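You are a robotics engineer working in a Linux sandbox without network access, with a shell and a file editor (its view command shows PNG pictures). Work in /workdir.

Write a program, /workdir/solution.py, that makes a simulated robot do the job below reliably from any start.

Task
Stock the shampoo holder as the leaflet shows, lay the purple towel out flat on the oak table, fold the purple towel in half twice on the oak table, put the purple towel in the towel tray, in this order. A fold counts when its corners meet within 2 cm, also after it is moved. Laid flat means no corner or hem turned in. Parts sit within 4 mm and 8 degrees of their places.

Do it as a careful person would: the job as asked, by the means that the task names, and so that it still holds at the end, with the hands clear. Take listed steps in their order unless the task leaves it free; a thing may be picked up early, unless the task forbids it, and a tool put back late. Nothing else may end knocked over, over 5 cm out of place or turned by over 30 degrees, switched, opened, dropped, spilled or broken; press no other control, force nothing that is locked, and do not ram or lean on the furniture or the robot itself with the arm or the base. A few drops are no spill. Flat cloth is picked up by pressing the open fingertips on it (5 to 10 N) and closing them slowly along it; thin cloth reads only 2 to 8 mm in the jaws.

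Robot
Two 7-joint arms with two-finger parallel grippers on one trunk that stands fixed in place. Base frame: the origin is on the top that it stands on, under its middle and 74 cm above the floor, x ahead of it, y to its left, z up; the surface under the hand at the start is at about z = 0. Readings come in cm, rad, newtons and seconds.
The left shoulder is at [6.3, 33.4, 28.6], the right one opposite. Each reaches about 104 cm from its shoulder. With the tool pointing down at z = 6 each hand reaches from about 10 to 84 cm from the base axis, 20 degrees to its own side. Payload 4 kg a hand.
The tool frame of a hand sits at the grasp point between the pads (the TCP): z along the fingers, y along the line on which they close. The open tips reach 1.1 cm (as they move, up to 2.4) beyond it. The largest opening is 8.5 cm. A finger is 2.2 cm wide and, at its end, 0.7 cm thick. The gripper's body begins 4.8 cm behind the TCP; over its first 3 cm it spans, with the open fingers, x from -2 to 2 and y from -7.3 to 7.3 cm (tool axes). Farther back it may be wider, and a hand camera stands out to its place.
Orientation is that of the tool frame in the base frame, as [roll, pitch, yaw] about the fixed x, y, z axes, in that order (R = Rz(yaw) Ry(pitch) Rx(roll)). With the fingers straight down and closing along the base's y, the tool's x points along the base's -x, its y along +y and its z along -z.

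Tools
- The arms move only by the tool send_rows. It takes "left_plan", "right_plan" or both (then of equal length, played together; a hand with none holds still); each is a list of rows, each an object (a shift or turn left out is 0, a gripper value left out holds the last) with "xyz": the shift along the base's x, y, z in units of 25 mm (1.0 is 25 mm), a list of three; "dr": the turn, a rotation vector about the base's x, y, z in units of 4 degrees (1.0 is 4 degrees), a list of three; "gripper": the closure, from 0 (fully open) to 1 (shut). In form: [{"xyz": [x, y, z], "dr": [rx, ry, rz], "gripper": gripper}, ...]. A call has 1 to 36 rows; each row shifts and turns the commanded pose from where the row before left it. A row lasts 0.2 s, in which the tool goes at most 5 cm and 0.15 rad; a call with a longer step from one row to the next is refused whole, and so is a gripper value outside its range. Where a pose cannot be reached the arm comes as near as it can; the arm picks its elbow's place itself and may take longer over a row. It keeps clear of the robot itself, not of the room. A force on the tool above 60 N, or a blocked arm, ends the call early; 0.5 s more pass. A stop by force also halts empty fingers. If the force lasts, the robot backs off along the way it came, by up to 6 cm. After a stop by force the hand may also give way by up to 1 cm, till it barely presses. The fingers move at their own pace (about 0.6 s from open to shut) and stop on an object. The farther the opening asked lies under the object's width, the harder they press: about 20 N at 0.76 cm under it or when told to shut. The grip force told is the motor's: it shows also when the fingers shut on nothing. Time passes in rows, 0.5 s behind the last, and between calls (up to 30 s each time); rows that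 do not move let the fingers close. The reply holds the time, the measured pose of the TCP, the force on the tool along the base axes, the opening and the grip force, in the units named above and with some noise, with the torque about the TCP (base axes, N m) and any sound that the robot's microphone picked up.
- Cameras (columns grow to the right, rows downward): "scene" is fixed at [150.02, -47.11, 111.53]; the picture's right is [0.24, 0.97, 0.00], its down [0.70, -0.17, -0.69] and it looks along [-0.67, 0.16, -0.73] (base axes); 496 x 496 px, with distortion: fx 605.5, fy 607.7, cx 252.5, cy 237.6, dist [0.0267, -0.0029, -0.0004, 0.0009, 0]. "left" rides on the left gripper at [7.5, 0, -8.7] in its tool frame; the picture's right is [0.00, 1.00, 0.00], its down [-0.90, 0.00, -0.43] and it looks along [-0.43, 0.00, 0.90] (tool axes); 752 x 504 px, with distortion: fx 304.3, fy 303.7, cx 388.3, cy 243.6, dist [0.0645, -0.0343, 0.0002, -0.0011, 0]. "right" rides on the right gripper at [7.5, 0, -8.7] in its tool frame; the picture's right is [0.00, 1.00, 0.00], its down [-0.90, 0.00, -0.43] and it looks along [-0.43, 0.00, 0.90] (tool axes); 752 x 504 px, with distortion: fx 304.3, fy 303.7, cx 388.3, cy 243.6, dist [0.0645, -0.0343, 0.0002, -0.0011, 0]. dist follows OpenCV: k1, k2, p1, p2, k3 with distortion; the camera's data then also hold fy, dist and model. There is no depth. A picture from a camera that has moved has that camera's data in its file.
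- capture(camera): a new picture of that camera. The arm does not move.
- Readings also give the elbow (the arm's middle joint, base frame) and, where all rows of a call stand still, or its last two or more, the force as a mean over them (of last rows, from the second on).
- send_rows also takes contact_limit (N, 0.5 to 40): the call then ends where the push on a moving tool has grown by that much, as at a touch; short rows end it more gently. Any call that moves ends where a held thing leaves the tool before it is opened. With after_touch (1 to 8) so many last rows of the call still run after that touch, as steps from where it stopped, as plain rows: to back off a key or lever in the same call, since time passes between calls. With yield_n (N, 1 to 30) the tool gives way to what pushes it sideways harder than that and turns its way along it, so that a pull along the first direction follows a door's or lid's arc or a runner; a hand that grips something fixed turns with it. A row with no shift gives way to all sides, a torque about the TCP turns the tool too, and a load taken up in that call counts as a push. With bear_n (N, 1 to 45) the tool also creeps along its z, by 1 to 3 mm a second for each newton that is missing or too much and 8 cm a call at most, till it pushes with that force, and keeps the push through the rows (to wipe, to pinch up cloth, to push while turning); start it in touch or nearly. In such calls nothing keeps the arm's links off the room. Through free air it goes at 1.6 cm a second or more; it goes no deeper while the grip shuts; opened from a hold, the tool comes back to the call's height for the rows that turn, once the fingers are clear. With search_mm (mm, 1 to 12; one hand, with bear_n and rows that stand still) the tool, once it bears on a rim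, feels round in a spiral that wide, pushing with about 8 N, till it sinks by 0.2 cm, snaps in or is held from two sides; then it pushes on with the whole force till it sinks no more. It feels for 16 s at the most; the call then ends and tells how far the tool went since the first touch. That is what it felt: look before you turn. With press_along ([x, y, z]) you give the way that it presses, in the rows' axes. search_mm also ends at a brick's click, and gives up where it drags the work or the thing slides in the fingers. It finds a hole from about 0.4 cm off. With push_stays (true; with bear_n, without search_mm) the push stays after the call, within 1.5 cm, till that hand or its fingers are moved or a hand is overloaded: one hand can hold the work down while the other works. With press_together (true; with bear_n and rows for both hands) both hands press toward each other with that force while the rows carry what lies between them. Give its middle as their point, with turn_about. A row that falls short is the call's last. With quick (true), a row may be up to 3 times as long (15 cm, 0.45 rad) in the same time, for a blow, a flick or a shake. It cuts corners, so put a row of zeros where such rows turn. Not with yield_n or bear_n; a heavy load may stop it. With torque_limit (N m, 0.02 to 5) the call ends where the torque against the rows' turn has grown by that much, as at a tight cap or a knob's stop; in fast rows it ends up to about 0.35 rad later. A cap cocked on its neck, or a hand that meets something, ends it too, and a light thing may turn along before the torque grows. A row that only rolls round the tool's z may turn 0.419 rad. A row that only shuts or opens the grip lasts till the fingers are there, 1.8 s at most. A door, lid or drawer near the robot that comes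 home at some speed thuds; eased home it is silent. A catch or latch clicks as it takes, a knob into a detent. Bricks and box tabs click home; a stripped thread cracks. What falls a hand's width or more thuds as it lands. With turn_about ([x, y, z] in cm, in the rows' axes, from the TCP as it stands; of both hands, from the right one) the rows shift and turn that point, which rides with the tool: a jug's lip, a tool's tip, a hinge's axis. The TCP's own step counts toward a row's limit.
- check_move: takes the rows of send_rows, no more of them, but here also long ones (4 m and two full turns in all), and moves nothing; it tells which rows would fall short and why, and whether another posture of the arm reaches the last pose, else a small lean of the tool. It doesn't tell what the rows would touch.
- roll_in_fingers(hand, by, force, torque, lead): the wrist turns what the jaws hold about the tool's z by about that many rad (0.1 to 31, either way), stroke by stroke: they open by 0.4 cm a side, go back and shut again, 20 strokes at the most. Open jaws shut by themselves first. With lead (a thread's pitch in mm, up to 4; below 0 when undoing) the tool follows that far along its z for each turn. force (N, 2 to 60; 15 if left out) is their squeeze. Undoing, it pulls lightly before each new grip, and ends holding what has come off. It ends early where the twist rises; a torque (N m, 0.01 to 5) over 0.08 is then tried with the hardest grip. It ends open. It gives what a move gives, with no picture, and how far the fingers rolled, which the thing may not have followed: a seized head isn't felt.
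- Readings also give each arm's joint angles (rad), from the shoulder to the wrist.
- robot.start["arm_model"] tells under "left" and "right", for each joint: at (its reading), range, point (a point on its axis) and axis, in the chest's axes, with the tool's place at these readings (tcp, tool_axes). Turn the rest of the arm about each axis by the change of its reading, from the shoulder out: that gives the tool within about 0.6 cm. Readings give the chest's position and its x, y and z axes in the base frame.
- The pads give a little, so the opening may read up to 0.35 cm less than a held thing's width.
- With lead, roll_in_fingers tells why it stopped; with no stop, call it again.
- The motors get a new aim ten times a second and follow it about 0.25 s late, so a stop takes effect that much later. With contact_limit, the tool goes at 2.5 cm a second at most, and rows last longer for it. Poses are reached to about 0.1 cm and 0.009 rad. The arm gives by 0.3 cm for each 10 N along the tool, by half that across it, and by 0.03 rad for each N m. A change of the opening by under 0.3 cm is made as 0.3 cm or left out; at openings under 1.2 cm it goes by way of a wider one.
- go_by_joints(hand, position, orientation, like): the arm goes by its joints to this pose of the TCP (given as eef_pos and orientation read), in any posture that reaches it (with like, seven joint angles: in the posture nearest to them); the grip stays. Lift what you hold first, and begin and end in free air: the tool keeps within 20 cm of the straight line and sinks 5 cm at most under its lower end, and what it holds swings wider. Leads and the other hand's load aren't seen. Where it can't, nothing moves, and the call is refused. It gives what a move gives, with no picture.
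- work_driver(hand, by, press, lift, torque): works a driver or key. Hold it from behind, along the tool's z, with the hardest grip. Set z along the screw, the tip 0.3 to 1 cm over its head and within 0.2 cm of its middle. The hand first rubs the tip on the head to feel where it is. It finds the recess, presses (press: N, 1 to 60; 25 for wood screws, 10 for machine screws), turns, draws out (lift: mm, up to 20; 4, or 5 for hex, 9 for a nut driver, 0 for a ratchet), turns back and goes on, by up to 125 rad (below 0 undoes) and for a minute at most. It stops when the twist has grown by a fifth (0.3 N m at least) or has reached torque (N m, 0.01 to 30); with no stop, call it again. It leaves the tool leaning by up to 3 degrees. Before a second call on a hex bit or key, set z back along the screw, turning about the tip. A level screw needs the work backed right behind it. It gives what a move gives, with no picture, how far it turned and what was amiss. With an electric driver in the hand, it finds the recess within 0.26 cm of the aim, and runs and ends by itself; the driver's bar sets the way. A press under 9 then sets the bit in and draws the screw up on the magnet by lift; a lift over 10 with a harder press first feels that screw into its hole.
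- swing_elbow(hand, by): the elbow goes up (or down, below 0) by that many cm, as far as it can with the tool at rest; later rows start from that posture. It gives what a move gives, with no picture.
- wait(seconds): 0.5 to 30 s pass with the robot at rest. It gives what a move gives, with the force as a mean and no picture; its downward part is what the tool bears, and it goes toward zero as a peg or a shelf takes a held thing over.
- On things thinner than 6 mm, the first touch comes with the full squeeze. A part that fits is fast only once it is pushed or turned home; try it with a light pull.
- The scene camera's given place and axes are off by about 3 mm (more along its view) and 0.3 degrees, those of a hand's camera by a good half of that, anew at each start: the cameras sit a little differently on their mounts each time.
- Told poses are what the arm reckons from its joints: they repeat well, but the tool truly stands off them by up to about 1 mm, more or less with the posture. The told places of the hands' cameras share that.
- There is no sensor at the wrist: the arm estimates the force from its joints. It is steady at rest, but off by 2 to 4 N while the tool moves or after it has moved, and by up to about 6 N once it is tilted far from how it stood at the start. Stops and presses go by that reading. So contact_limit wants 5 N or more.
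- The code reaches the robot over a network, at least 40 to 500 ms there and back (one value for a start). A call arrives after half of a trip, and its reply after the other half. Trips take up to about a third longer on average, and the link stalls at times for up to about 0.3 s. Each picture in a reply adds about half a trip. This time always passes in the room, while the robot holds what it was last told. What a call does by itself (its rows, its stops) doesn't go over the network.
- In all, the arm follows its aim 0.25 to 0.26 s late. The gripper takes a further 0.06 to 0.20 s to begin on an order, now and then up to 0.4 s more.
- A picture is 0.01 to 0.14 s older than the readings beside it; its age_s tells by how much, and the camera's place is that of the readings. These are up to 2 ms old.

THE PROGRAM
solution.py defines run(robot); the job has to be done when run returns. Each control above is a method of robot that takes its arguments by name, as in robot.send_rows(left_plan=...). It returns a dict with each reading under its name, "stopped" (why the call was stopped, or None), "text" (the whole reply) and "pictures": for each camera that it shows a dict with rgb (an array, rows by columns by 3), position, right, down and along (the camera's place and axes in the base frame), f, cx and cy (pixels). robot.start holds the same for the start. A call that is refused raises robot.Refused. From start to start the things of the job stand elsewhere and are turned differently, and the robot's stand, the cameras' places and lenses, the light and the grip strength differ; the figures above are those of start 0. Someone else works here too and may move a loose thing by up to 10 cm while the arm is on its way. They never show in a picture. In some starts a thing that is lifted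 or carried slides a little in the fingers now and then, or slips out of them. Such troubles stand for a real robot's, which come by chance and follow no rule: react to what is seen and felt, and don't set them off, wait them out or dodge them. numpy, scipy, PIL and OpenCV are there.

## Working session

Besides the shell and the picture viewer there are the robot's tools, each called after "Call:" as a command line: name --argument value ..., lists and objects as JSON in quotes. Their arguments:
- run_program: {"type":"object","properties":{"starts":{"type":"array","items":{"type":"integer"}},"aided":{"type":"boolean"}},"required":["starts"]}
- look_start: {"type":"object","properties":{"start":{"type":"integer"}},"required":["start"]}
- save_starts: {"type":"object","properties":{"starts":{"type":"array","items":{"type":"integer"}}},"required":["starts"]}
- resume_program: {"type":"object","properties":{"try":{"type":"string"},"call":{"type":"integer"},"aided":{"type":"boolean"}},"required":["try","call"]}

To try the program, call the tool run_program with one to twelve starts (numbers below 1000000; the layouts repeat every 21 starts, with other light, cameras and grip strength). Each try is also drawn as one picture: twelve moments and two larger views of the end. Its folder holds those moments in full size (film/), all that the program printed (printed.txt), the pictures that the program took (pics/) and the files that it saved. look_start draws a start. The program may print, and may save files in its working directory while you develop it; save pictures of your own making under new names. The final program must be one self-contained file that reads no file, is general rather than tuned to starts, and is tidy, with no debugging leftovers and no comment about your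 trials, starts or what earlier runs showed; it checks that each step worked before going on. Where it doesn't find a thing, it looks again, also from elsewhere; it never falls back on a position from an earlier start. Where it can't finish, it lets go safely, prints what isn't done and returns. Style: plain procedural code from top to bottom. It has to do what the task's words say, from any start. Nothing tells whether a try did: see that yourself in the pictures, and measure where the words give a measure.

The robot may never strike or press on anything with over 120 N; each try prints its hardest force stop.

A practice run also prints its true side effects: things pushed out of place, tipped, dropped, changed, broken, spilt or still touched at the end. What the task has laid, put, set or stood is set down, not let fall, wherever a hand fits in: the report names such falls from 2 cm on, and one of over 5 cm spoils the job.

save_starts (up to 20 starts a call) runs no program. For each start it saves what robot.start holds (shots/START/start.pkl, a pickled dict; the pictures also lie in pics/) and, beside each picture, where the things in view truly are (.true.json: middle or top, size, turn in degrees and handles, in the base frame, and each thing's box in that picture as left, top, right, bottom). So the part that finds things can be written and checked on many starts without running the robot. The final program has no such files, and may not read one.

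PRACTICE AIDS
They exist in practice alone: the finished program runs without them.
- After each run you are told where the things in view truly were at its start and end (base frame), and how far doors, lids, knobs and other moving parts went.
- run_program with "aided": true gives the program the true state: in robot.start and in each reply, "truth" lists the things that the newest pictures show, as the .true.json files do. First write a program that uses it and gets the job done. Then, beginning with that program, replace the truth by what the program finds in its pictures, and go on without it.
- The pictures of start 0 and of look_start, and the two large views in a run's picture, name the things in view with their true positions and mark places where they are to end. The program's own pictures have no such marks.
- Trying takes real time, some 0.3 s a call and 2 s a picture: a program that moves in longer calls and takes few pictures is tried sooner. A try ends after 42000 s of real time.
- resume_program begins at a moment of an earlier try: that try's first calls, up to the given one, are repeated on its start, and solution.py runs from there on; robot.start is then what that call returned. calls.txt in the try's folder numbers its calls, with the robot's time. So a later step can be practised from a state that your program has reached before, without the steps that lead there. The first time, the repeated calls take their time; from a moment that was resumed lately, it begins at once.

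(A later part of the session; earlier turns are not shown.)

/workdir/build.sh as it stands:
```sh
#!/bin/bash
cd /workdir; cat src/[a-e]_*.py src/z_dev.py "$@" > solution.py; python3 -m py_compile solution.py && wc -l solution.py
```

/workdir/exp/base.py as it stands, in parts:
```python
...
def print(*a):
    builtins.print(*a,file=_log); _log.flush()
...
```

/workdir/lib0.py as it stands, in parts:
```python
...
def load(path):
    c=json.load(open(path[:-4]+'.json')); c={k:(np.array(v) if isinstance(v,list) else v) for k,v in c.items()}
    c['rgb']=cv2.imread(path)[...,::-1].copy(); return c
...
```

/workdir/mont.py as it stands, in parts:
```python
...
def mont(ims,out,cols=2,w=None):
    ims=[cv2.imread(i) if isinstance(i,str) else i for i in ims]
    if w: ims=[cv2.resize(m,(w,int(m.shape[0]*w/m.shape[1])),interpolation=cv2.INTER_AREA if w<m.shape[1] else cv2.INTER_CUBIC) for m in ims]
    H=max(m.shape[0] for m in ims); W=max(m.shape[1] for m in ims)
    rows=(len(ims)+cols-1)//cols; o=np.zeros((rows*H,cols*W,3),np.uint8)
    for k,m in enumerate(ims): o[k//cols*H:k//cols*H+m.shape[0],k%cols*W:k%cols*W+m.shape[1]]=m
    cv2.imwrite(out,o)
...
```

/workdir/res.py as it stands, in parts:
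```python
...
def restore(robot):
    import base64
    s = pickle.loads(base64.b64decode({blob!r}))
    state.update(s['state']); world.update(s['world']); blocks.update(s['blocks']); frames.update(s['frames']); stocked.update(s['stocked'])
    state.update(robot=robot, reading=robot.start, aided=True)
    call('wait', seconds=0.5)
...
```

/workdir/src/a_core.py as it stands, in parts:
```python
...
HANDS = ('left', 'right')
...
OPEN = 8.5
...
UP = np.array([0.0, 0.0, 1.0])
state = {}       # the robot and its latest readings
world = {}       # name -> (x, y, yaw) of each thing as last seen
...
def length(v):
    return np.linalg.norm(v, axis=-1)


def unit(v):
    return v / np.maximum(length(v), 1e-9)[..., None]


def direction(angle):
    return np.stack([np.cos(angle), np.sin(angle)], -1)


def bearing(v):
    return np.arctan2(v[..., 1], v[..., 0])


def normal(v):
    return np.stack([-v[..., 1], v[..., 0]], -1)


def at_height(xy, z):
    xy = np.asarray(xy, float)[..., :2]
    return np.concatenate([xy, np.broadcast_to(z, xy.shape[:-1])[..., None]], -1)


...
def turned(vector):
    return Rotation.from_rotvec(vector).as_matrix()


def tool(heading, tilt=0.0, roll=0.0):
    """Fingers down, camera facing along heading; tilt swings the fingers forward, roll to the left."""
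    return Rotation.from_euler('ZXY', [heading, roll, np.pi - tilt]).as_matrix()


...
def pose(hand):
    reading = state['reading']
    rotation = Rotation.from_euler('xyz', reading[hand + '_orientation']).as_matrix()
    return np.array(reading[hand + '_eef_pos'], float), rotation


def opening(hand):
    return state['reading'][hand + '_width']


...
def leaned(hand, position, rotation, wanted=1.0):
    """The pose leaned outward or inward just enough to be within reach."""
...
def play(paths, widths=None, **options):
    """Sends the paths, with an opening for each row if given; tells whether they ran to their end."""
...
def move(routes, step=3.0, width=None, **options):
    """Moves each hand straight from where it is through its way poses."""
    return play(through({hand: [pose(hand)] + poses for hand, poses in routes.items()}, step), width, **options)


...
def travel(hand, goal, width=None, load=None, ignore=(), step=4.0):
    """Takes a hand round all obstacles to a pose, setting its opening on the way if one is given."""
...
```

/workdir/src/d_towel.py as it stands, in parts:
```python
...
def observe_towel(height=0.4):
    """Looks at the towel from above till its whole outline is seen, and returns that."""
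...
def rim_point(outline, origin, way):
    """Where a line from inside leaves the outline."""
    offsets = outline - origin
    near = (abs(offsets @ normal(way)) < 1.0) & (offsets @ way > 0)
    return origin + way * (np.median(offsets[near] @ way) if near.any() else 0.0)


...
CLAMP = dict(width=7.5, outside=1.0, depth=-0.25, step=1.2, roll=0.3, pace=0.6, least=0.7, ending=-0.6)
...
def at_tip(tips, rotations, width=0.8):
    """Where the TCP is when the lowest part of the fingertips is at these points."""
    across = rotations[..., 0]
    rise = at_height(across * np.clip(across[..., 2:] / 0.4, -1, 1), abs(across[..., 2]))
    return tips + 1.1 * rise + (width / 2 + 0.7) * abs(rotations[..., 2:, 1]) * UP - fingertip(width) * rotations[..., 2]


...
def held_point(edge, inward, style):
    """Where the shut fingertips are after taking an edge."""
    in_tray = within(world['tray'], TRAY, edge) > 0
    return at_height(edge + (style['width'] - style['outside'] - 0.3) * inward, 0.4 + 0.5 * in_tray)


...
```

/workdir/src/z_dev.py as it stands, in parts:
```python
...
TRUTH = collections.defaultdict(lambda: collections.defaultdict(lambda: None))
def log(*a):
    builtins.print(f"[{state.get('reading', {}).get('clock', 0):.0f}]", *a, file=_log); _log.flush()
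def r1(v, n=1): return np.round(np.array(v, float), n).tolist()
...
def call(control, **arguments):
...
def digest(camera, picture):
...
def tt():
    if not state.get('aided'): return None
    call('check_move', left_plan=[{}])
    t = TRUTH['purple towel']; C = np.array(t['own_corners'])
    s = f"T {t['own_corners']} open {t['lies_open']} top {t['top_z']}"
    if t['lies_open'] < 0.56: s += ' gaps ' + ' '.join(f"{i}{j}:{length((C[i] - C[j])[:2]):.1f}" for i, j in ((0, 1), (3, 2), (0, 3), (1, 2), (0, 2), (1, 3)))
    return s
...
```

```bash
cd /workdir && cat tw.py mont.py; for d in runs/029_start{1,10,6,8,13,2}; do echo $d; grep -E -B7 "CARRY" $d/log.txt | grep -E "shot|laid|towel \[|CARRY" | sed -E 's/\[\[.*\]\] open/open/; s/gaps.*//' | cut -c1-200; done
```

```text
# tw.py RUN [first] [count]: outlines at each observation
from dev import *
import re
def tt(): return None
def observations(run):
    L=open(glob.glob(f'runs/{run}*/log.txt')[0]).read().split('\n'); last=[]; out=[]
    for l in L:
        m=re.search(r'shot (\d+) ',l)
        if m: last.append(int(m[1]))
        m=re.match(r'\[(\d+)\] towel .* area [\d.]+ (\d+)( T (\[\[.*\]\]))?',l)
        if m: out.append((m[1],last[-int(m[2]):],eval(m[4]) if m[4] else None))
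    return out
def picture(run,t,ns,C,h=0.4):
    views=[shot(run,n) for n in ns]; ol,_=footprint([without(v,['leaflet']+list(PARTS)) for v in views],world['towel'],h)
    c=box_of(ol)[0][:2]; ax=np.arange(-30,30,0.15); cells=c+np.stack(np.meshgrid(ax,-ax),-1); im=np.zeros((400,400,3),np.uint8)
    for v in views[::-1]:
        px=project(v,at_height(cells,h)).astype(np.float32); w=cv2.remap(v['rgb'][...,::-1],px[...,0],px[...,1],cv2.INTER_LINEAR); u=cv2.remap(v['usable'],px[...,0],px[...,1],cv2.INTER_NEAREST)>0
        im[u]=w[u]
    Q=lambda p:(int((p[0]-c[0]+30)/0.15),int((30-(p[1]-c[1]))/0.15))
    for q in ol[::2]: im[np.clip(Q(q)[1],0,399),np.clip(Q(q)[0],0,399)]=(0,255,255)
    for tp in find_tips(ol): cv2.circle(im,Q(tp[2]),3,(0,0,255),-1); cv2.putText(im,f'{tp[0]*100:.0f}',Q(tp[2]),0,0.55,(0,0,0),2)
    for i,q in enumerate(C or []): cv2.circle(im,Q(q),6,(0,255,0),1); cv2.putText(im,str(i),(Q(q)[0]-16,Q(q)[1]+16),0,0.5,(0,255,0),1)
    cv2.putText(im,f'{run[-3:]} t{t} {area(ol)/TOWEL.prod():.2f}',(3,15),0,0.55,(255,255,255),2)
    return im
if __name__=='__main__':
    ims=[]
    for a in sys.argv[1:]:
        run,_,sel=a.partition(':'); obs=observations(run)
        obs=[obs[int(i)] for i in sel.split(',')] if sel else obs
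        ims+=[picture(run,*o) for o in obs]
    mont(ims,'v/m.png',min(len(ims),5))
import sys,cv2,numpy as np
def mont(ims,out,cols=2,w=None):
    ims=[cv2.imread(i) if isinstance(i,str) else i for i in ims]
    if w: ims=[cv2.resize(m,(w,int(m.shape[0]*w/m.shape[1])),interpolation=cv2.INTER_AREA if w<m.shape[1] else cv2.INTER_CUBIC) for m in ims]
    H=max(m.shape[0] for m in ims); W=max(m.shape[1] for m in ims)
    rows=(len(ims)+cols-1)//cols; o=np.zeros((rows*H,cols*W,3),np.uint8)
    for k,m in enumerate(ims): o[k//cols*H:k//cols*H+m.shape[0],k%cols*W:k%cols*W+m.shape[1]]=m
    cv2.imwrite(out,o)
if __name__=='__main__':
    cols=int(sys.argv[1]); w=int(sys.argv[2]); ims=[]
    for f in sys.argv[3:]:
        m=cv2.imread(f); cv2.putText(m,f.split('/')[-1][:-4],(5,20),0,0.6,(0,255,255),2); ims.append(m)
    mont(ims,'/workdir/v/m.png',cols,w or None)
runs/029_start1
[359]    shot 34 left call 169
[365]    laid [0.92] T open 0.23 top 7.2 
[370]    shot 35 left call 175
[370] towel [30.74, 38.43, 1.52] [22.14, 13.59] area 0.25 1 T open 0.27 top 3.9 
[370] CARRY [6.44, 0.59, 1.88, 0.3, -0.12, -0.6, 0.0] [0.92] ([-0.11, 0.58, -1.21], [-0.3, -0.82, -0.16], 1.9) ([0.14, 0.34, -1.9], [-0.79, -0.88, 0.01], 2.42) 2.1
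[387]    shot 37 left call 185
[393]    laid [1.37] T open 0.21 top 6.7 
[398]    shot 38 left call 191
[398] towel [28.26, 39.1, 1.51] [22.13, 13.77] area 0.254 1 T open 0.27 top 3.9 
[398] CARRY [7.77, 0.76, 1.02, 0.45, -0.12, -0.6, 2.5] [1.37] ([0.14, 0.34, -1.9], [-0.79, -0.88, 0.01], 2.42) ([0.34, 0.49, -3.21], [-0.68, -1.57, 0.01], 4.02) 2.0
[803]    shot 69 left call 376
[810]    laid [1.32] T open 0.22 top 7.0 
[814]    shot 70 left call 382
[814] towel [28.4, 38.64, 1.5] [22.51, 14.31] area 0.258 1 T open 0.27 top 4.0 
[814] CARRY [6.73, 0.73, 0.99, 0.45, -0.38, -0.6, 2.5] [1.32] ([0.1, 0.38, -1.2], [-0.1, -0.81, -0.18], 1.71) ([-0.17, -0.88, -2.35], [-0.41, -1.67, -0.78], 2.47) 2.5
[830]    shot 72 left call 392
[835]    laid [1.32] T open 0.23 top 6.9 
[840]    shot 73 left call 398
[840] towel [31.93, 38.37, 1.34] [22.61, 14.09] area 0.259 1 T open 0.28 top 4.3 
[840] CARRY [6.73, 0.67, 1.05, 0.45, -0.26, -0.6, 0.0] [1.32] ([-0.17, -0.88, -2.35], [-0.41, -1.67, -0.78], 2.47) ([-0.19, -1.3, -3.32], [-0.97, -2.36, -1.18], 3.52) 2.4
runs/029_start10
[454]    shot 41 left call 215
[461]    laid [1.2] T open 0.23 top 6.9 
[465]    shot 42 left call 221
[465] towel [30.51, 31.41, 1.5] [21.99, 13.84] area 0.252 1 T open 0.27 top 3.2 
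[465] CARRY [7.27, 1.0, 1.1, 0.3, -0.23, -0.2, 2.5] [1.2] ([0.66, 1.22, -0.21], [0.28, -0.53, -0.57], 1.43) ([1.42, 1.07, -1.11], [0.31, -0.47, -0.13], 2.57) 2.1
[486]    laid [1.0] T open 0.22 top 6.6 
[493]    shot 45 left call 239
[493] towel [30.22, 31.05, 1.57] [22.19, 13.78] area 0.257 1 T open 0.27 top 3.7 
[493] CARRY [7.3, 0.97, 1.86, 0.3, -0.1, -0.2, 2.5] [1.0] ([1.42, 1.07, -1.11], [0.31, -0.47, -0.13], 2.57) ([-0.01, -0.2, -3.41], [1.9, 1.1, 1.79], 3.85) 1.9
runs/029_start6
[311]    shot 34 left call 152
[318]    laid [1.2] T open 0.22 top 7.9 
[322]    shot 35 left call 158
[322] towel [27.66, 35.33, 1.61] [22.09, 13.95] area 0.256 1 T open 0.27 top 4.0 
[322] CARRY [7.97, 0.98, 1.02, 0.45, -0.34, -0.2, 2.5] [1.2] ([0.79, -0.3, -1.2], [-1.8, -1.2, -0.7], 2.28) ([1.81, -0.64, -2.69], [-2.53, -1.53, -0.41], 4.96) 1.8
[648]    shot 64 left call 314
[659]    laid [1.04] T open 0.22 top 7.5 
[667]    shot 65 left call 322
[669]    shot 66 left call 324
[669] towel [32.03, 34.76, 1.66] [22.92, 13.52] area 0.251 2 T open 0.27 top 4.2 
[669] CARRY [7.42, 0.8, 1.09, 0.3, -0.42, -0.6, 2.5] [1.04] ([1.18, 0.99, -0.31], [-1.02, -0.32, -0.49], 1.58) ([3.68, 2.92, 1.23], [-1.76, -1.13, -0.29], 4.08) 2.1
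runs/029_start8
[304]    shot 34 left call 152
[311]    laid [1.32] T open 0.2 top 7.6 
[315]    shot 35 left call 158
[315] towel [30.39, 34.82, 1.46] [22.38, 13.9] area 0.256 1 T open 0.26 top 5.5 
[315] CARRY [6.97, 0.76, 1.57, 0.45, -0.27, -0.6, 0.0] [1.32] ([-0.2, 0.6, -1.1], [0.2, -0.1, 0.19], 1.73) ([0.41, -9.0, -12.69], [-0.06, 0.41, 0.1], 13.1) 3.8
[725]    shot 70 left call 355
[732]    laid [1.27] T open 0.22 top 7.1 
[737]    shot 71 left call 361
[737] towel [27.7, 36.26, 1.71] [22.06, 13.39] area 0.251 1 T open 0.26 top 3.8 
[737] CARRY [6.47, 0.66, 1.66, 0.45, -0.34, -0.2, 2.5] [1.27] ([0.6, 0.7, -0.78], [0.11, -0.09, -1.11], 1.84) ([0.71, 0.13, -4.0], [-0.0, -0.18, -0.25], 4.72) 2.1
runs/029_start13
[307]    shot 31 left call 146
[314]    laid [1.24] T open 0.21 top 7.3 
[319]    shot 32 left call 152
[319] towel [29.68, 39.77, 1.32] [22.15, 13.49] area 0.251 1 T open 0.27 top 5.3 
[319] CARRY [7.29, 0.64, 1.48, 0.45, -0.41, -0.6, 2.5] [1.24] ([0.44, 0.43, -0.97], [-0.57, -0.47, -0.46], 1.41) ([1.1, -5.31, -12.7], [-1.47, -0.23, -1.6], 13.8) 4.0
runs/029_start2
[374]    laid [1.2] T open 0.22 top 7.6 
[394]    shot 34 left call 177
[394] towel [31.5, 41.03, 1.53] [20.99, 13.62] area 0.238 1 T open 0.24 top 3.8 
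[394] CARRY [6.64, 0.84, 1.34, 0.45, -0.19, -0.6, 0.0] [1.2] ([0.2, 0.2, -0.5], [0.2, -0.4, -0.9], 1.3) ([3.64, 4.11, 3.91], [1.06, 0.15, 0.15], 4.11) 1.8
[786]    shot 63 left call 355
[796]    laid [1.0] T open 0.22 top 7.1 
[805]    shot 64 left call 363
[805] towel [34.13, 41.23, 1.77] [21.9, 13.7] area 0.255 1 T open 0.26 top 4.2 
[805] CARRY [7.95, 0.68, 0.83, 0.45, -0.33, -0.6, 2.5] [1.0] ([1.46, 1.28, 1.15], [-1.23, -0.55, -1.97], 2.28) ([1.98, 1.24, 0.96], [-1.75, -0.57, -1.24], 2.64) 2.0
```

```bash
cd /workdir && cat dev.py res.py; cat > crop.py <<'EOF'
# crop.py RUN:shot ... : enlarged, contrast-stretched crops round the purple patch
from dev import *
ims=[]
for a in sys.argv[1:]:
    run,_,ns=a.partition(':')
    for n in ns.split(','):
        d=pickle.load(open(glob.glob(f'runs/{run}/shot{int(n):03d}.pkl')[0],'rb')); rgb=cv2.imdecode(d['png'],1); v=digest(d['name'],dict(d,rgb=rgb))
        lab,k=ndimage.label(v['purple']>0.5); m=lab==1+np.argmax(np.bincount(lab.ravel())[1:]); ys,xs=np.nonzero(m)
        cx,cy=(xs.min()+xs.max())/2,(ys.min()+ys.max())/2; h=max(np.ptp(xs),np.ptp(ys))/2+8
        c=cv2.getRectSubPix(rgb[...,::-1].copy(),(int(2*h),int(2*h)),(cx,cy)); g=np.percentile(rgb[m].max(1),99)
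        c=cv2.resize(np.clip(c*(235/g),0,255).astype(np.uint8),(380,380),interpolation=cv2.INTER_CUBIC); cv2.putText(c,f'{run[-4:]} {n}',(3,15),0,0.55,(0,0,0),2); ims.append(c)
mont(ims,'v/m.png',min(4,len(ims)))
EOF
python3 crop.py 029_start1:33,35,38,70 029_start10:40,42 029_start6:35,66 029_start8:35,71 029_start2:32,34
```

```text
import pickle,glob,sys,time
import os
_src=''.join(open('/workdir/src/'+f).read() for f in sorted(os.listdir('/workdir/src')) if f[0] in 'abcde' and f.endswith('.py'))
exec(_src)
from mont import mont
def log(*a): print(*a)
def r1(v,n=1): return np.round(np.array(v,float),n).tolist()
TN={'shampoo bottle':'small shampoo bottle','rinse bottle':'small rinse bottle','tonic bottle':'scalp tonic bottle','mask tub':'small mask tub','scalp brush':'scalp brush'}
def shot(run,n):
    d=pickle.load(open(glob.glob(f'/workdir/runs/{run}*/shot{n:03d}.pkl')[0],'rb'))
    d['rgb']=cv2.imdecode(d['png'],1); state.clear(); state.update(d['state']); state['reading']=d['reading']
    world.clear(); world.update(d['world']); blocks.clear(); blocks.update(d['blocks']); frames.clear(); frames.update(d.get('frames',{})); stocked.clear(); stocked.update(d.get('stocked',()))
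    v=digest(d['name'],d); v['rgb']=d['rgb']; v['T']=d['truth']; return v
def show(v,pts=(),crop=None,scale=1,col=(0,0,255)):
    im=cv2.resize(v['rgb'][...,::-1],None,fx=scale,fy=scale,interpolation=cv2.INTER_CUBIC)
    for p in project(v,np.array(pts)) if len(pts) else []: cv2.circle(im,tuple(np.round((p+0.5)*scale-0.5).astype(int).tolist()),1,col,-1)
    if crop is not None:
        c=project(v,np.array(crop[0],float))*scale; h=crop[1]*scale
        im=cv2.getRectSubPix(im,(2*h,2*h),(float(c[0]),float(c[1])))
    return im
exec([l for l in open('/workdir/src/z_dev.py') if l.startswith('V = ')][0])
def tt(): return None
# res.py RUN TIME main.py : builds solution.py with the program state of the last shot before TIME; prints the call to resume at
import sys,re,glob,pickle,base64,os
run,t=sys.argv[1],float(sys.argv[2]); d=glob.glob(f'runs/{run}*')[0]
for l in open(d+'/log.txt'):
    m=re.match(r'\[(\d+)\]\s+shot (\d+) \w+ call (\d+)',l)
    if m and int(m[1])<=t: n,c=int(m[2]),int(m[3])
s=pickle.load(open(f'{d}/shot{n:03d}.pkl','rb'))
blob=base64.b64encode(pickle.dumps({k:s[k] for k in ('state','world','blocks','frames','stocked')})).decode()
open('/tmp/res_head.py','w').write(f'''
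def restore(robot):
    import base64
    s = pickle.loads(base64.b64decode({blob!r}))
    state.update(s['state']); world.update(s['world']); blocks.update(s['blocks']); frames.update(s['frames']); stocked.update(s['stocked'])
    state.update(robot=robot, reading=robot.start, aided=True)
    call('wait', seconds=0.5)
''')
os.system('./build.sh /tmp/res_head.py '+' '.join(sys.argv[3:]))
calls=open(d+'/calls.txt').read().split('\n')
print('own count',c,'shot',n); print('\n'.join(l[:100] for l in calls if re.match(r'\s*(\d+)',l) and abs(float(re.search(r'([\d.]+) s',l)[1])-t)<2))Traceback (most recent call last):
  File "/workdir/crop.py", line 7, in <module>
    d=pickle.load(open(glob.glob(f'runs/{run}/shot{int(n):03d}.pkl')[0],'rb')); rgb=cv2.imdecode(d['png'],1); v=digest(d['name'],dict(d,rgb=rgb))
                                                                                                                ~~~~~~^^^^^^^^^^^^^^^^^^^^^^^^^^^
  File "<string>", line 454, in digest
  File "<string>", line 98, in pose
KeyError: 'reading'
```

View /workdir/v/m.png

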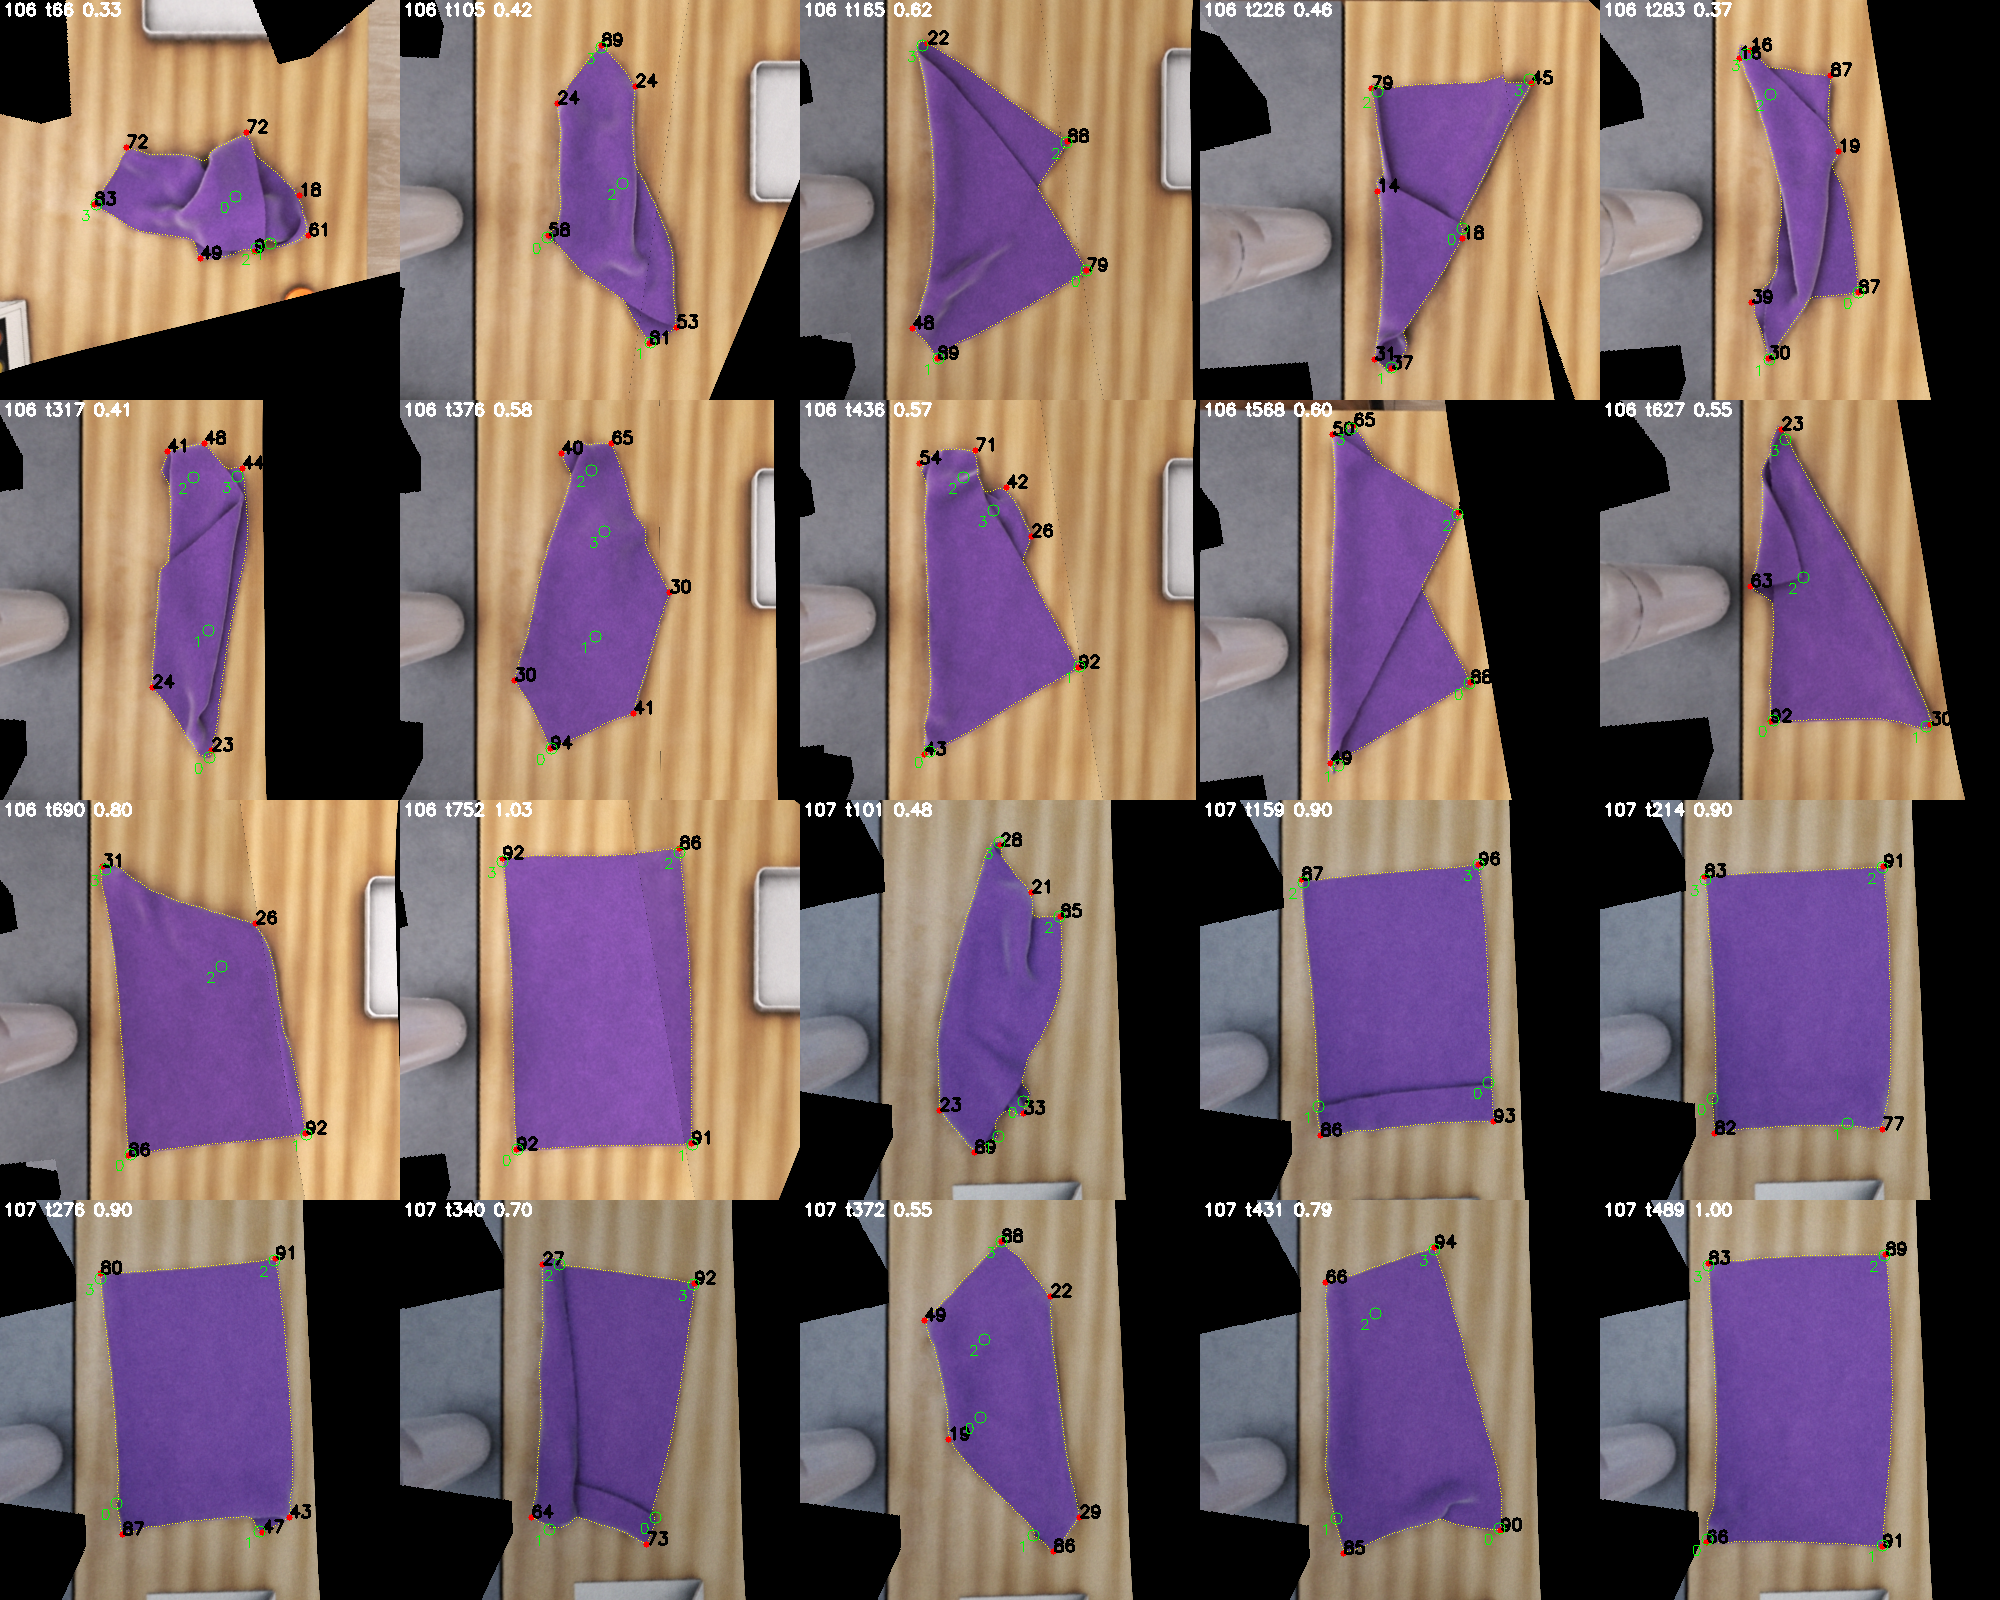

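```bash
cd /workdir && sed -i "s/rgb=cv2.imdecode(d\['png'\],1); v=digest/rgb=cv2.imdecode(d['png'],1); state['reading']=d['reading']; v=digest/; s/(380,380)/(300,300)/" crop.py && python3 crop.py 029_start1:33,35,38,70 029_start10:40,42 029_start6:35,66 029_start8:35,71 029_start2:32,34
```

```text
(no output)
```

View /workdir/v/m.png

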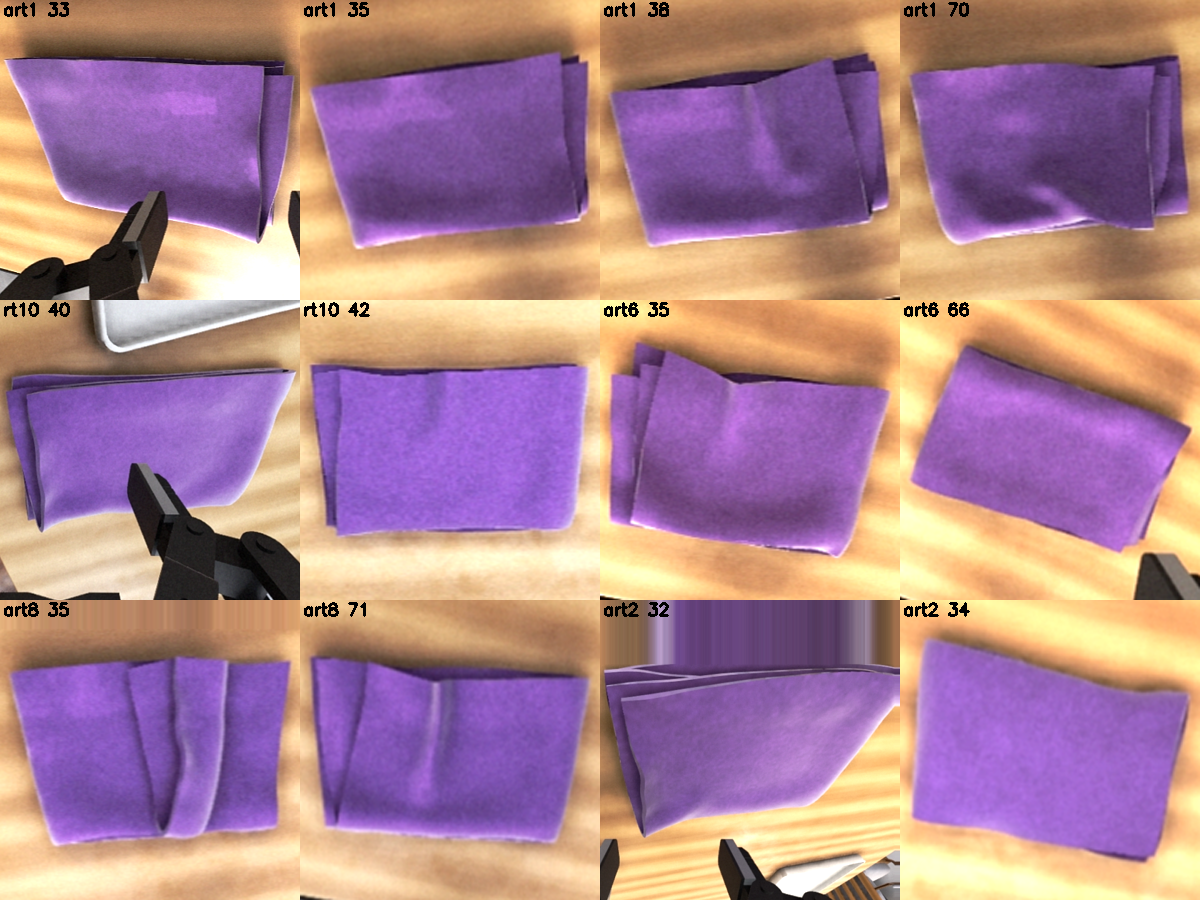

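```bash
cd /workdir && for d in runs/029_start{13,10,2,1,9,8}; do echo $d; grep -B4 -m1 FOLD $d/log.txt | grep -E "towel|shot|FOLD" | cut -c1-210; done; sed -n 1,3p runs/029_start13/calls.txt; grep -n "def look\b" -A8 src/b_see.py; grep -n "def look_down" -A26 src/b_see.py; grep -n "def digest" -A40 src/b_see.py
```

```text
runs/029_start13
[291]    shot 29 left call 136
[291] towel [37.33, 29.26, 1.46] [22.23, 13.49] area 0.252 1 T [[42.2, 17.4, 0.8], [42.8, 17.8, 0.3], [42.4, 18.8, 2.1], [42.3, 17.4, 1.5]] open 0.27 top 3.4 gaps 01:0.7 32:1.4 03:0.1 12:1.1 02:1.4 13:0.6
[291] FOLD 5.28 [0.85] ([0.44, 0.43, -0.97], [-0.57, -0.47, -0.46], 1.41)
runs/029_start10
[438]    shot 39 left call 205
[438] towel [44.91, 42.62, 1.35] [22.88, 13.62] area 0.254 1 T [[53.0, 51.2, 0.3], [53.4, 51.8, 1.2], [52.7, 52.5, 1.4], [52.4, 51.1, 2.2]] open 0.26 top 3.2 gaps 01:0.7 32:1.4 03:0.6 12:1.0 02:1.3 13:1.2
[438] FOLD 5.92 [0.64] ([0.66, 1.22, -0.21], [0.28, -0.53, -0.57], 1.43)
runs/029_start2
[337]    shot 31 left call 152
[337] towel [24.74, 28.74, 1.57] [21.87, 13.62] area 0.252 1 T [[17.6, 18.2, 0.4], [17.4, 18.0, 1.0], [18.0, 18.0, 1.5], [18.5, 18.7, 2.3]] open 0.26 top 3.4 gaps 01:0.3 32:0.9 03:1.0 12:0.6 02:0.4 13:1.3
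[337] FOLD 5.42 [0.64] ([0.2, 0.2, -0.5], [0.2, -0.4, -0.9], 1.3)
runs/029_start1
[343]    shot 32 left call 159
[343] towel [36.81, 28.5, 1.56] [22.4, 13.42] area 0.254 1 T [[43.0, 18.1, 0.9], [43.3, 18.0, 0.4], [43.1, 19.2, 2.1], [42.5, 17.4, 1.7]] open 0.28 top 3.6 gaps 01:0.3 32:1.9 03:0.9 12:1.2 02:1.1 13:1.0
[343] FOLD 5.21 [0.84] ([-0.11, 0.58, -1.21], [-0.3, -0.82, -0.16], 1.9)
runs/029_start9
[363]    shot 31 left call 143
[363] towel [38.11, 53.75, 1.55] [22.3, 13.49] area 0.25 1 T [[44.1, 64.8, 1.6], [44.0, 63.5, 2.3], [45.1, 63.7, 0.3], [45.4, 64.6, 1.4]] open 0.27 top 3.5 gaps 01:1.3 32:0.9 03:1.3 12:1.1 02:1.5 13:1.8
[363] FOLD 5.23 [1.32] ([0.92, 1.04, -0.26], [0.25, -1.06, -1.09], 1.78)
runs/029_start8
[288]    shot 32 left call 142
[288] towel [36.29, 25.2, 1.54] [22.56, 13.88] area 0.261 1 T [[42.1, 13.9, 1.3], [42.4, 15.6, 2.4], [42.2, 14.5, 0.3], [42.4, 14.7, 0.9]] open 0.27 top 4.0 gaps 01:1.7 32:0.3 03:0.9 12:1.1 02:0.6 13:0.9
[288] FOLD 5.07 [0.73] ([-0.2, 0.6, -1.1], [0.2, -0.1, 0.19], 1.73)
1 0.8 s send_rows
2 8.6 s go_by_joints
3 10.4 s send_rows
114:def look(camera):
115-    return digest(camera, call('capture', camera=camera)['pictures'][camera])
116-
117-
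118-def from_above(views, layer, height=0.0):
119-    """A layer on the map's grid: its mean and its greatest value over the views, and where any of them sees."""
120-    values, seen = np.moveaxis([sample(view, layer, at_height(GRID, height)) for view in views], 1, 0)
121-    return (values * seen).sum(0) / np.maximum(seen.sum(0), 1), (values * seen).max(0), seen.max(0)
122-
359:def look_down(hand, target, height, **choices):
360-    """A view from straight above a point, taken from higher up or nearer by if need be."""
361-    inward = unit(SHOULDER[hand][:2] - target[:2])
362-    for shift, rise in ((0, 0), (0, 6), (5, 0), (0, 14), (10, 6), (-8, 10), (20, 14)):
363-        goal = viewpoint(hand, target[:2] + shift * inward, height + rise, **choices)
364-        if goal is not None:
365-            travel(hand, goal, OPEN)
366-            return look(hand)
367-    raise Trouble('no viewpoint is within reach')
65:def digest(camera, picture):
66-    """A picture as a view: the camera's data and one layer, from 0 to 1, for each kind of surface."""
67-    view = {key: picture[key] for key in ('f', 'cx', 'cy')}
68-    view.update(camera=camera, fy=picture.get('fy', picture['f']), dist=picture.get('dist', np.zeros(5)),
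69-                axes=np.array([picture[key] for key in ('right', 'down', 'along')], float))
70-    view['position'] = np.array(picture['position'], float) + state.get(('mount', camera), np.zeros(3)) @ view['axes']
71-    rgb = cv2.GaussianBlur(np.asarray(picture['rgb'], np.float32), (0, 0), 0.7) + 6
72-    red, blue = np.log(rgb[..., 0] / rgb[..., 1]), np.log(rgb[..., 2] / rgb[..., 1])
73-    light = rgb.max(-1)
74-    wood = (red > 0.05) & (red < 0.5) & (blue < -0.27) & (blue > -0.6) & (light > 90)
75-    oak_red, oak_blue, oak_light = [np.median(x[wood]) for x in (red, blue, light)] if wood.sum() > 500 else (0.23, -0.38, 190)
76-    red = red - np.clip(oak_red + 0.6 * oak_blue, -0.05, 0.12)
77-    hue, saturation = np.degrees(np.arctan2(blue, red)), np.hypot(red, blue)
78-    for name, (low, high, least) in COLOURS.items():
79-        off = abs((hue - (low + high) / 2 + 180) % 360 - 180)
80-        view[name] = ramp(-off, (low - high) / 2, 8) * ramp(saturation, least, 0.3 * least) * ramp(light, 35, 20)
81-    view['dark'] = ramp(-light, -0.55 * oak_light, 0.3 * oak_light) * ramp(-saturation, -0.4, 0.15)
82-    view['pale'] = ramp(light, 0.5 * oak_light, 0.2 * oak_light) * ramp(-saturation, -0.18, 0.08)
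83-    view['oak'] = (ramp(-blue, -0.62 * oak_blue, 0.08) * ramp(red, 0.0, 0.06) * ramp(light, 0.35 * oak_light, 20)
84-                   * (1 - view['yellow']) * (1 - view['orange']))
85-    view['thing'] = 1 - view['oak']
86-    view['light'] = light / oak_light
87-    view['edge'] = np.sqrt(sum(slope ** 2 for slope in np.gradient(np.sqrt(rgb), axis=(0, 1))).sum(-1))
88-    view['usable'] = np.ones(light.shape, np.float32)
89-    if camera in HANDS:
90-        (position, rotation), width = pose(camera), opening(camera)
91-        tip = fingertip(width) + 0.2
92-        finger = [(x * across, y, z) for x in (-1, 1) for across, z, sides in
93-                  ((1.3, tip, (width / 2 - 0.2, width / 2 + 1.0)), (1.7, tip - 4, (width / 2 - 0.3, width / 2 + 2.4)),
94-                   (2.3, -5.5, (1.0, 7.8))) for y in sides]
95-        palm = [(x, y, z) for x in (-2.3, 2.3) for y in (-9, 9) for z in (-4.7, -9)]
96-        for corners in (np.array(finger), np.array(finger) * (1, -1, 1), np.array(palm)):
97-            blank_out(view, position + corners @ rotation.T)
98-    return view
99-
100-
101-def without(view, names):
102-    """The view with the leaflet's print, the holder's rings or some parts left out."""
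103-    view = dict(view, usable=view['usable'].copy())
104-    for name in names:
105-        if name == 'leaflet':
```

```bash
cd /workdir && cat > exp/k0.py <<'EOF'
def corners_now():
    tt(); return np.array(TRUTH['purple towel']['own_corners'])
def geometry():
    C = corners_now(); axis = direction(world['towel'][2]); axis *= np.sign(axis @ (C.mean(0)[:2] - world['towel'][:2]))
    return C, axis, normal(axis) * np.sign(normal(axis) @ (C.mean(0)[:2] - world['towel'][:2]))
def report(tag):
    C = corners_now(); lay, axis, side = state['lay'], state['axis'], state['side']; D = C[lay, :2] - C[lay[0], :2]
    print(f"{tag:12}", 'along', r1(D[1:] @ axis), 'side', r1(D[1:] @ side), 'z', r1(C[lay, 2]), 'max', r1(length(D[:, None] - D).max()), 'top', TRUTH['purple towel']['top_z'], 'w', [opening(h) for h in HANDS], flush=True, file=_log)
def snap(tag, cams):
    for c in cams:
        im = np.asarray(call('capture', camera=c)['pictures'][c]['rgb'])[..., ::-1].copy(); state['snaps'] = n = state.get('snaps', 0) + 1
        cv2.imwrite(f'f{n:02d}_{c[0]}_{tag}.png', im)
    report(tag)
def begin(robot):
    restore(robot); outline = observe_towel(1.4); C, state['axis'], state['side'] = geometry(); state['lay'] = list(np.argsort(C[:, 2])); report('start')
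    return outline
def rows(hand, poses, widths=None, **o):
    return play({hand: [np.array(p) for p in zip(*poses)]}, widths, **o)
EOF
cat > exp/k1.py <<'EOF'
def run(robot):
    try:
        outline = begin(robot); axis, side = state['axis'], state['side']; h = 'left'; inward = -axis
        edge = rim_point(outline, world['towel'][:2], axis); heading = bearing(side); style = CLAMP; width = style['width']
        try:
            travel('right', leaned('right', at_height(edge + 20 * side - 2 * inward, 6.0), tool(bearing(side) - 0.4, -0.1), 0.5), OPEN); cams = ['left', 'right']
        except Trouble as t: log(t); cams = ['left']
        def fingers(gap, height):
            roll, gap = min(style['step'] / (gap + 0.7), style['roll']), max(gap, 0.6)
            rotation = turned(-roll * at_height(normal(inward), 0.0)) @ tool(heading)
            return at_tip(at_height(edge + inward * (width - style['outside'] - gap / 2 * np.cos(roll)), height), rotation, gap), rotation
        travel(h, fingers(width, 7.0), width); d = style['depth']
        move({h: [fingers(width, d + 1.4)]}, 1.0); rows(h, [fingers(width, d + z) for z in (0.7, 0.3, 0, 0)]); snap('press', cams)
        for gaps in ((7, 6.5, 6, 5.5), (5, 4.5, 4, 3.5), (3, 2.4, 1.8, 1.2, 0.6, 0, 0, 0)):
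            rows(h, [fingers(g, d) for g in gaps], gaps); snap(f'gap{gaps[-1]}', cams)
        start = held_point(edge, inward, style); R = tool(heading); Re = turned(0.6 * at_height(normal(inward), 0.0)) @ R
        log('lean', r1(Re[:, 2], 2), r1(axis, 2))
        if Re[:2, 2] @ axis > 0: Re = turned(-0.6 * at_height(normal(inward), 0.0)) @ R
        P = lambda s, z, R: (at_tip(at_height(start[:2] + s * inward, z), R), R)
        move({h: [P(2, 5.5, R)]}, 2.0); snap('lift', cams)
        move({h: [P(9, 16.5, R), P(17.5, 22, R), P(16, 15.5, R)]}, 2.0); snap('down', cams)
        move({h: [P(5, 7.2, R), P(0, 1.9, Re)]}, 2.0); snap('laid', cams)
        p, r = pose(h); rise = 2.75 * abs(r[2, 1]) * UP; away = unit(UP - r[:, 2])
        rows(h, [(p + 0.4 * rise, r)] * 3, 2.6); snap('open1', cams)
        rows(h, [(p + k * rise, r) for k in (0.8, 1, 1)], (4.5, 6.5, 6.5)); snap('open2', cams)
        rows(h, [(p + rise + k * away, r) for k in (1.5, 4)]); snap('away1', cams)
        rows(h, [(p + rise + k * away, r) for k in (7, 10)]); snap('away2', cams)
    except Exception: log(traceback.format_exc())
EOF
python3 res.py 029_start13 291 exp/k0.py exp/k1.py
```

```text
1753 solution.py
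own count 136 shot 29
135 291.4 s send_rows
136 291.5 s capture
137 291.8 s check_move
138 292.0 s check_move
```

Call:
resume_program --try "029_start13" --call 136 --aided true

```text
start 13: the program ran to its end; ended at 355 s after 57 calls; force stops 0; side effects: basin towel is still touched; picture: runs/030_start13/film.png
truly, at the start (base frame, cm): shampoo holder middle [51.8, -18.1, 1.5], turned -31.0 degrees; small shampoo bottle middle [74.7, -21.3, 5.8], turned 55.0 degrees; small rinse bottle middle [65.0, -33.8, 5.8], turned 133.0 degrees; scalp tonic bottle middle [58.0, -1.1, 5.8], turned -32.0 degrees; small mask tub middle [67.5, -46.5, 2.1], turned -95.0 degrees; scalp brush middle [70.4, -10.6, 2.4], turned 153.0 degrees; purple towel middle [61.2, 14.9, 2.1], its own corners [[64.0, 16.3, 0.3], [70.8, 10.0, 1.8], [69.2, 9.5, 4.8], [44.6, 10.6, 0.7]], 30% lying open; oak table top [49.8, 9.0, 0.0], turned 90.0 degrees; towel tray top [68.0, 45.5, 0.5], turned 90.0 degrees; shampoo holder leaflet middle [26.7, -9.9, 13.3], turned 97.0 degrees
truly, at the end (base frame, cm): shampoo holder middle [51.8, -18.1, 1.5], turned -31.0 degrees; small shampoo bottle middle [74.7, -21.3, 5.8], turned 55.0 degrees; small rinse bottle middle [65.0, -33.8, 5.8], turned 133.0 degrees; scalp tonic bottle middle [58.0, -1.1, 5.8], turned -32.0 degrees; small mask tub middle [67.5, -46.5, 2.1], turned -95.0 degrees; scalp brush middle [70.4, -10.6, 2.4], turned 153.0 degrees; purple towel middle [32.1, 22.1, 2.7], its own corners [[41.6, 24.1, 6.8], [39.6, 20.5, 0.3], [38.1, 30.5, 7.6], [39.5, 26.7, 9.0]], 20% lying open; oak table top [49.8, 9.0, 0.0], turned 90.0 degrees; towel tray top [68.0, 45.5, 0.5], turned 90.0 degrees; shampoo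 holder leaflet middle [26.7, -9.9, 13.3], turned 97.0 degrees; towel tray middle [68.0, 45.5, 1.1], turned 90.0 degrees
```

```bash
cd /workdir; grep -v shot runs/030_start13/log.txt | cut -c1-200; ls runs/030_start13; python3 mont.py 3 520 runs/030_start13/f*_l_*.png
```

```text
[294] towel [37.31, 29.32, 1.46] [22.31, 13.51] area 0.252 1 T [[42.2, 17.4, 0.8], [42.8, 17.8, 0.3], [42.4, 18.8, 2.1], [42.3, 17.4, 1.5]] open 0.27 top 3.4 gaps 01:0.7 32:1.4 03:0.1 12:1.1 02:1.4 13
start        along [0.5, 0.5, -0.9] side [-0.6, -0.5, -0.5] z [0.3, 0.8, 1.5, 2.1] max 1.4 top 3.4 w [8.51, 5.52]
press        along [0.5, 0.5, -0.9] side [-0.6, -0.5, -0.5] z [0.3, 0.9, 1.5, 2.1] max 1.4 top 3.4 w [7.59, 8.51]
gap5.5       along [0.4, 0.5, -1.1] side [-0.8, -0.6, -0.4] z [0.3, 0.9, 1.4, 2.8] max 1.6 top 5.0 w [5.36, 8.51]
gap3.5       along [0.5, 0.6, -1.9] side [-1.0, -0.9, 0.1] z [0.3, 0.9, 1.5, 5.0] max 2.7 top 6.0 w [3.4, 8.51]
gap0         along [0.2, -0.3, -5.4] side [-0.7, -0.0, 1.3] z [0.3, 0.8, 3.5, 6.3] max 5.9 top 6.3 w [1.84, 8.51]
[319] lean [-0.06, -0.56, -0.83] [-0.11, -0.99]
lift         along [-0.8, -2.5, -7.4] side [1.9, 3.1, 4.3] z [2.5, 6.2, 8.7, 9.1] max 8.6 top 10.2 w [1.56, 8.51]
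down         along [-2.7, -5.0, -7.7] side [2.2, 3.3, 3.0] z [12.3, 18.8, 21.0, 20.6] max 8.3 top 21.0 w [1.13, 8.51]
laid         along [-2.2, -2.1, -3.9] side [1.4, 0.3, -0.4] z [0.3, 4.0, 8.4, 9.1] max 3.9 top 9.1 w [1.08, 8.51]
open1        along [-2.5, -2.9, -4.7] side [1.2, 0.7, -0.4] z [0.5, 5.0, 8.5, 9.4] max 4.7 top 9.4 w [2.6, 8.51]
open2        along [-3.7, -4.8, -7.8] side [1.1, -0.1, -1.8] z [0.4, 6.2, 8.8, 8.8] max 8.1 top 8.8 w [6.49, 8.51]
away1        along [-3.6, -5.8, -9.5] side [1.7, -0.8, -2.6] z [0.3, 6.8, 9.1, 8.0] max 9.8 top 9.1 w [6.49, 8.51]
[354]    > 190 left hand out of reach, approached as far as the arm can: row 1 (row 1: the arm would meet the other arm; short by 2.2 cm and 0.0 rad)
away2        along [-3.8, -6.1, -9.8] side [1.6, -0.8, -2.6] z [0.3, 6.8, 9.0, 7.6] max 10.1 top 9.0 w [6.49, 8.51]
calls.txt
f01_l_press.png
f02_r_press.png
f03_l_gap5.5.png
f04_r_gap5.5.png
f05_l_gap3.5.png
f06_r_gap3.5.png
f07_l_gap0.png
f08_r_gap0.png
f09_l_lift.png
f10_r_lift.png
f11_l_down.png
f12_r_down.png
f13_l_laid.png
f14_r_laid.png
f15_l_open1.png
f16_r_open1.png
f17_l_open2.png
f18_r_open2.png
f19_l_away1.png
f20_r_away1.png
f21_l_away2.png
f22_r_away2.png
film
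film.png
log.txt
pics
printed.txt
shot030.pkl
solution.py
```

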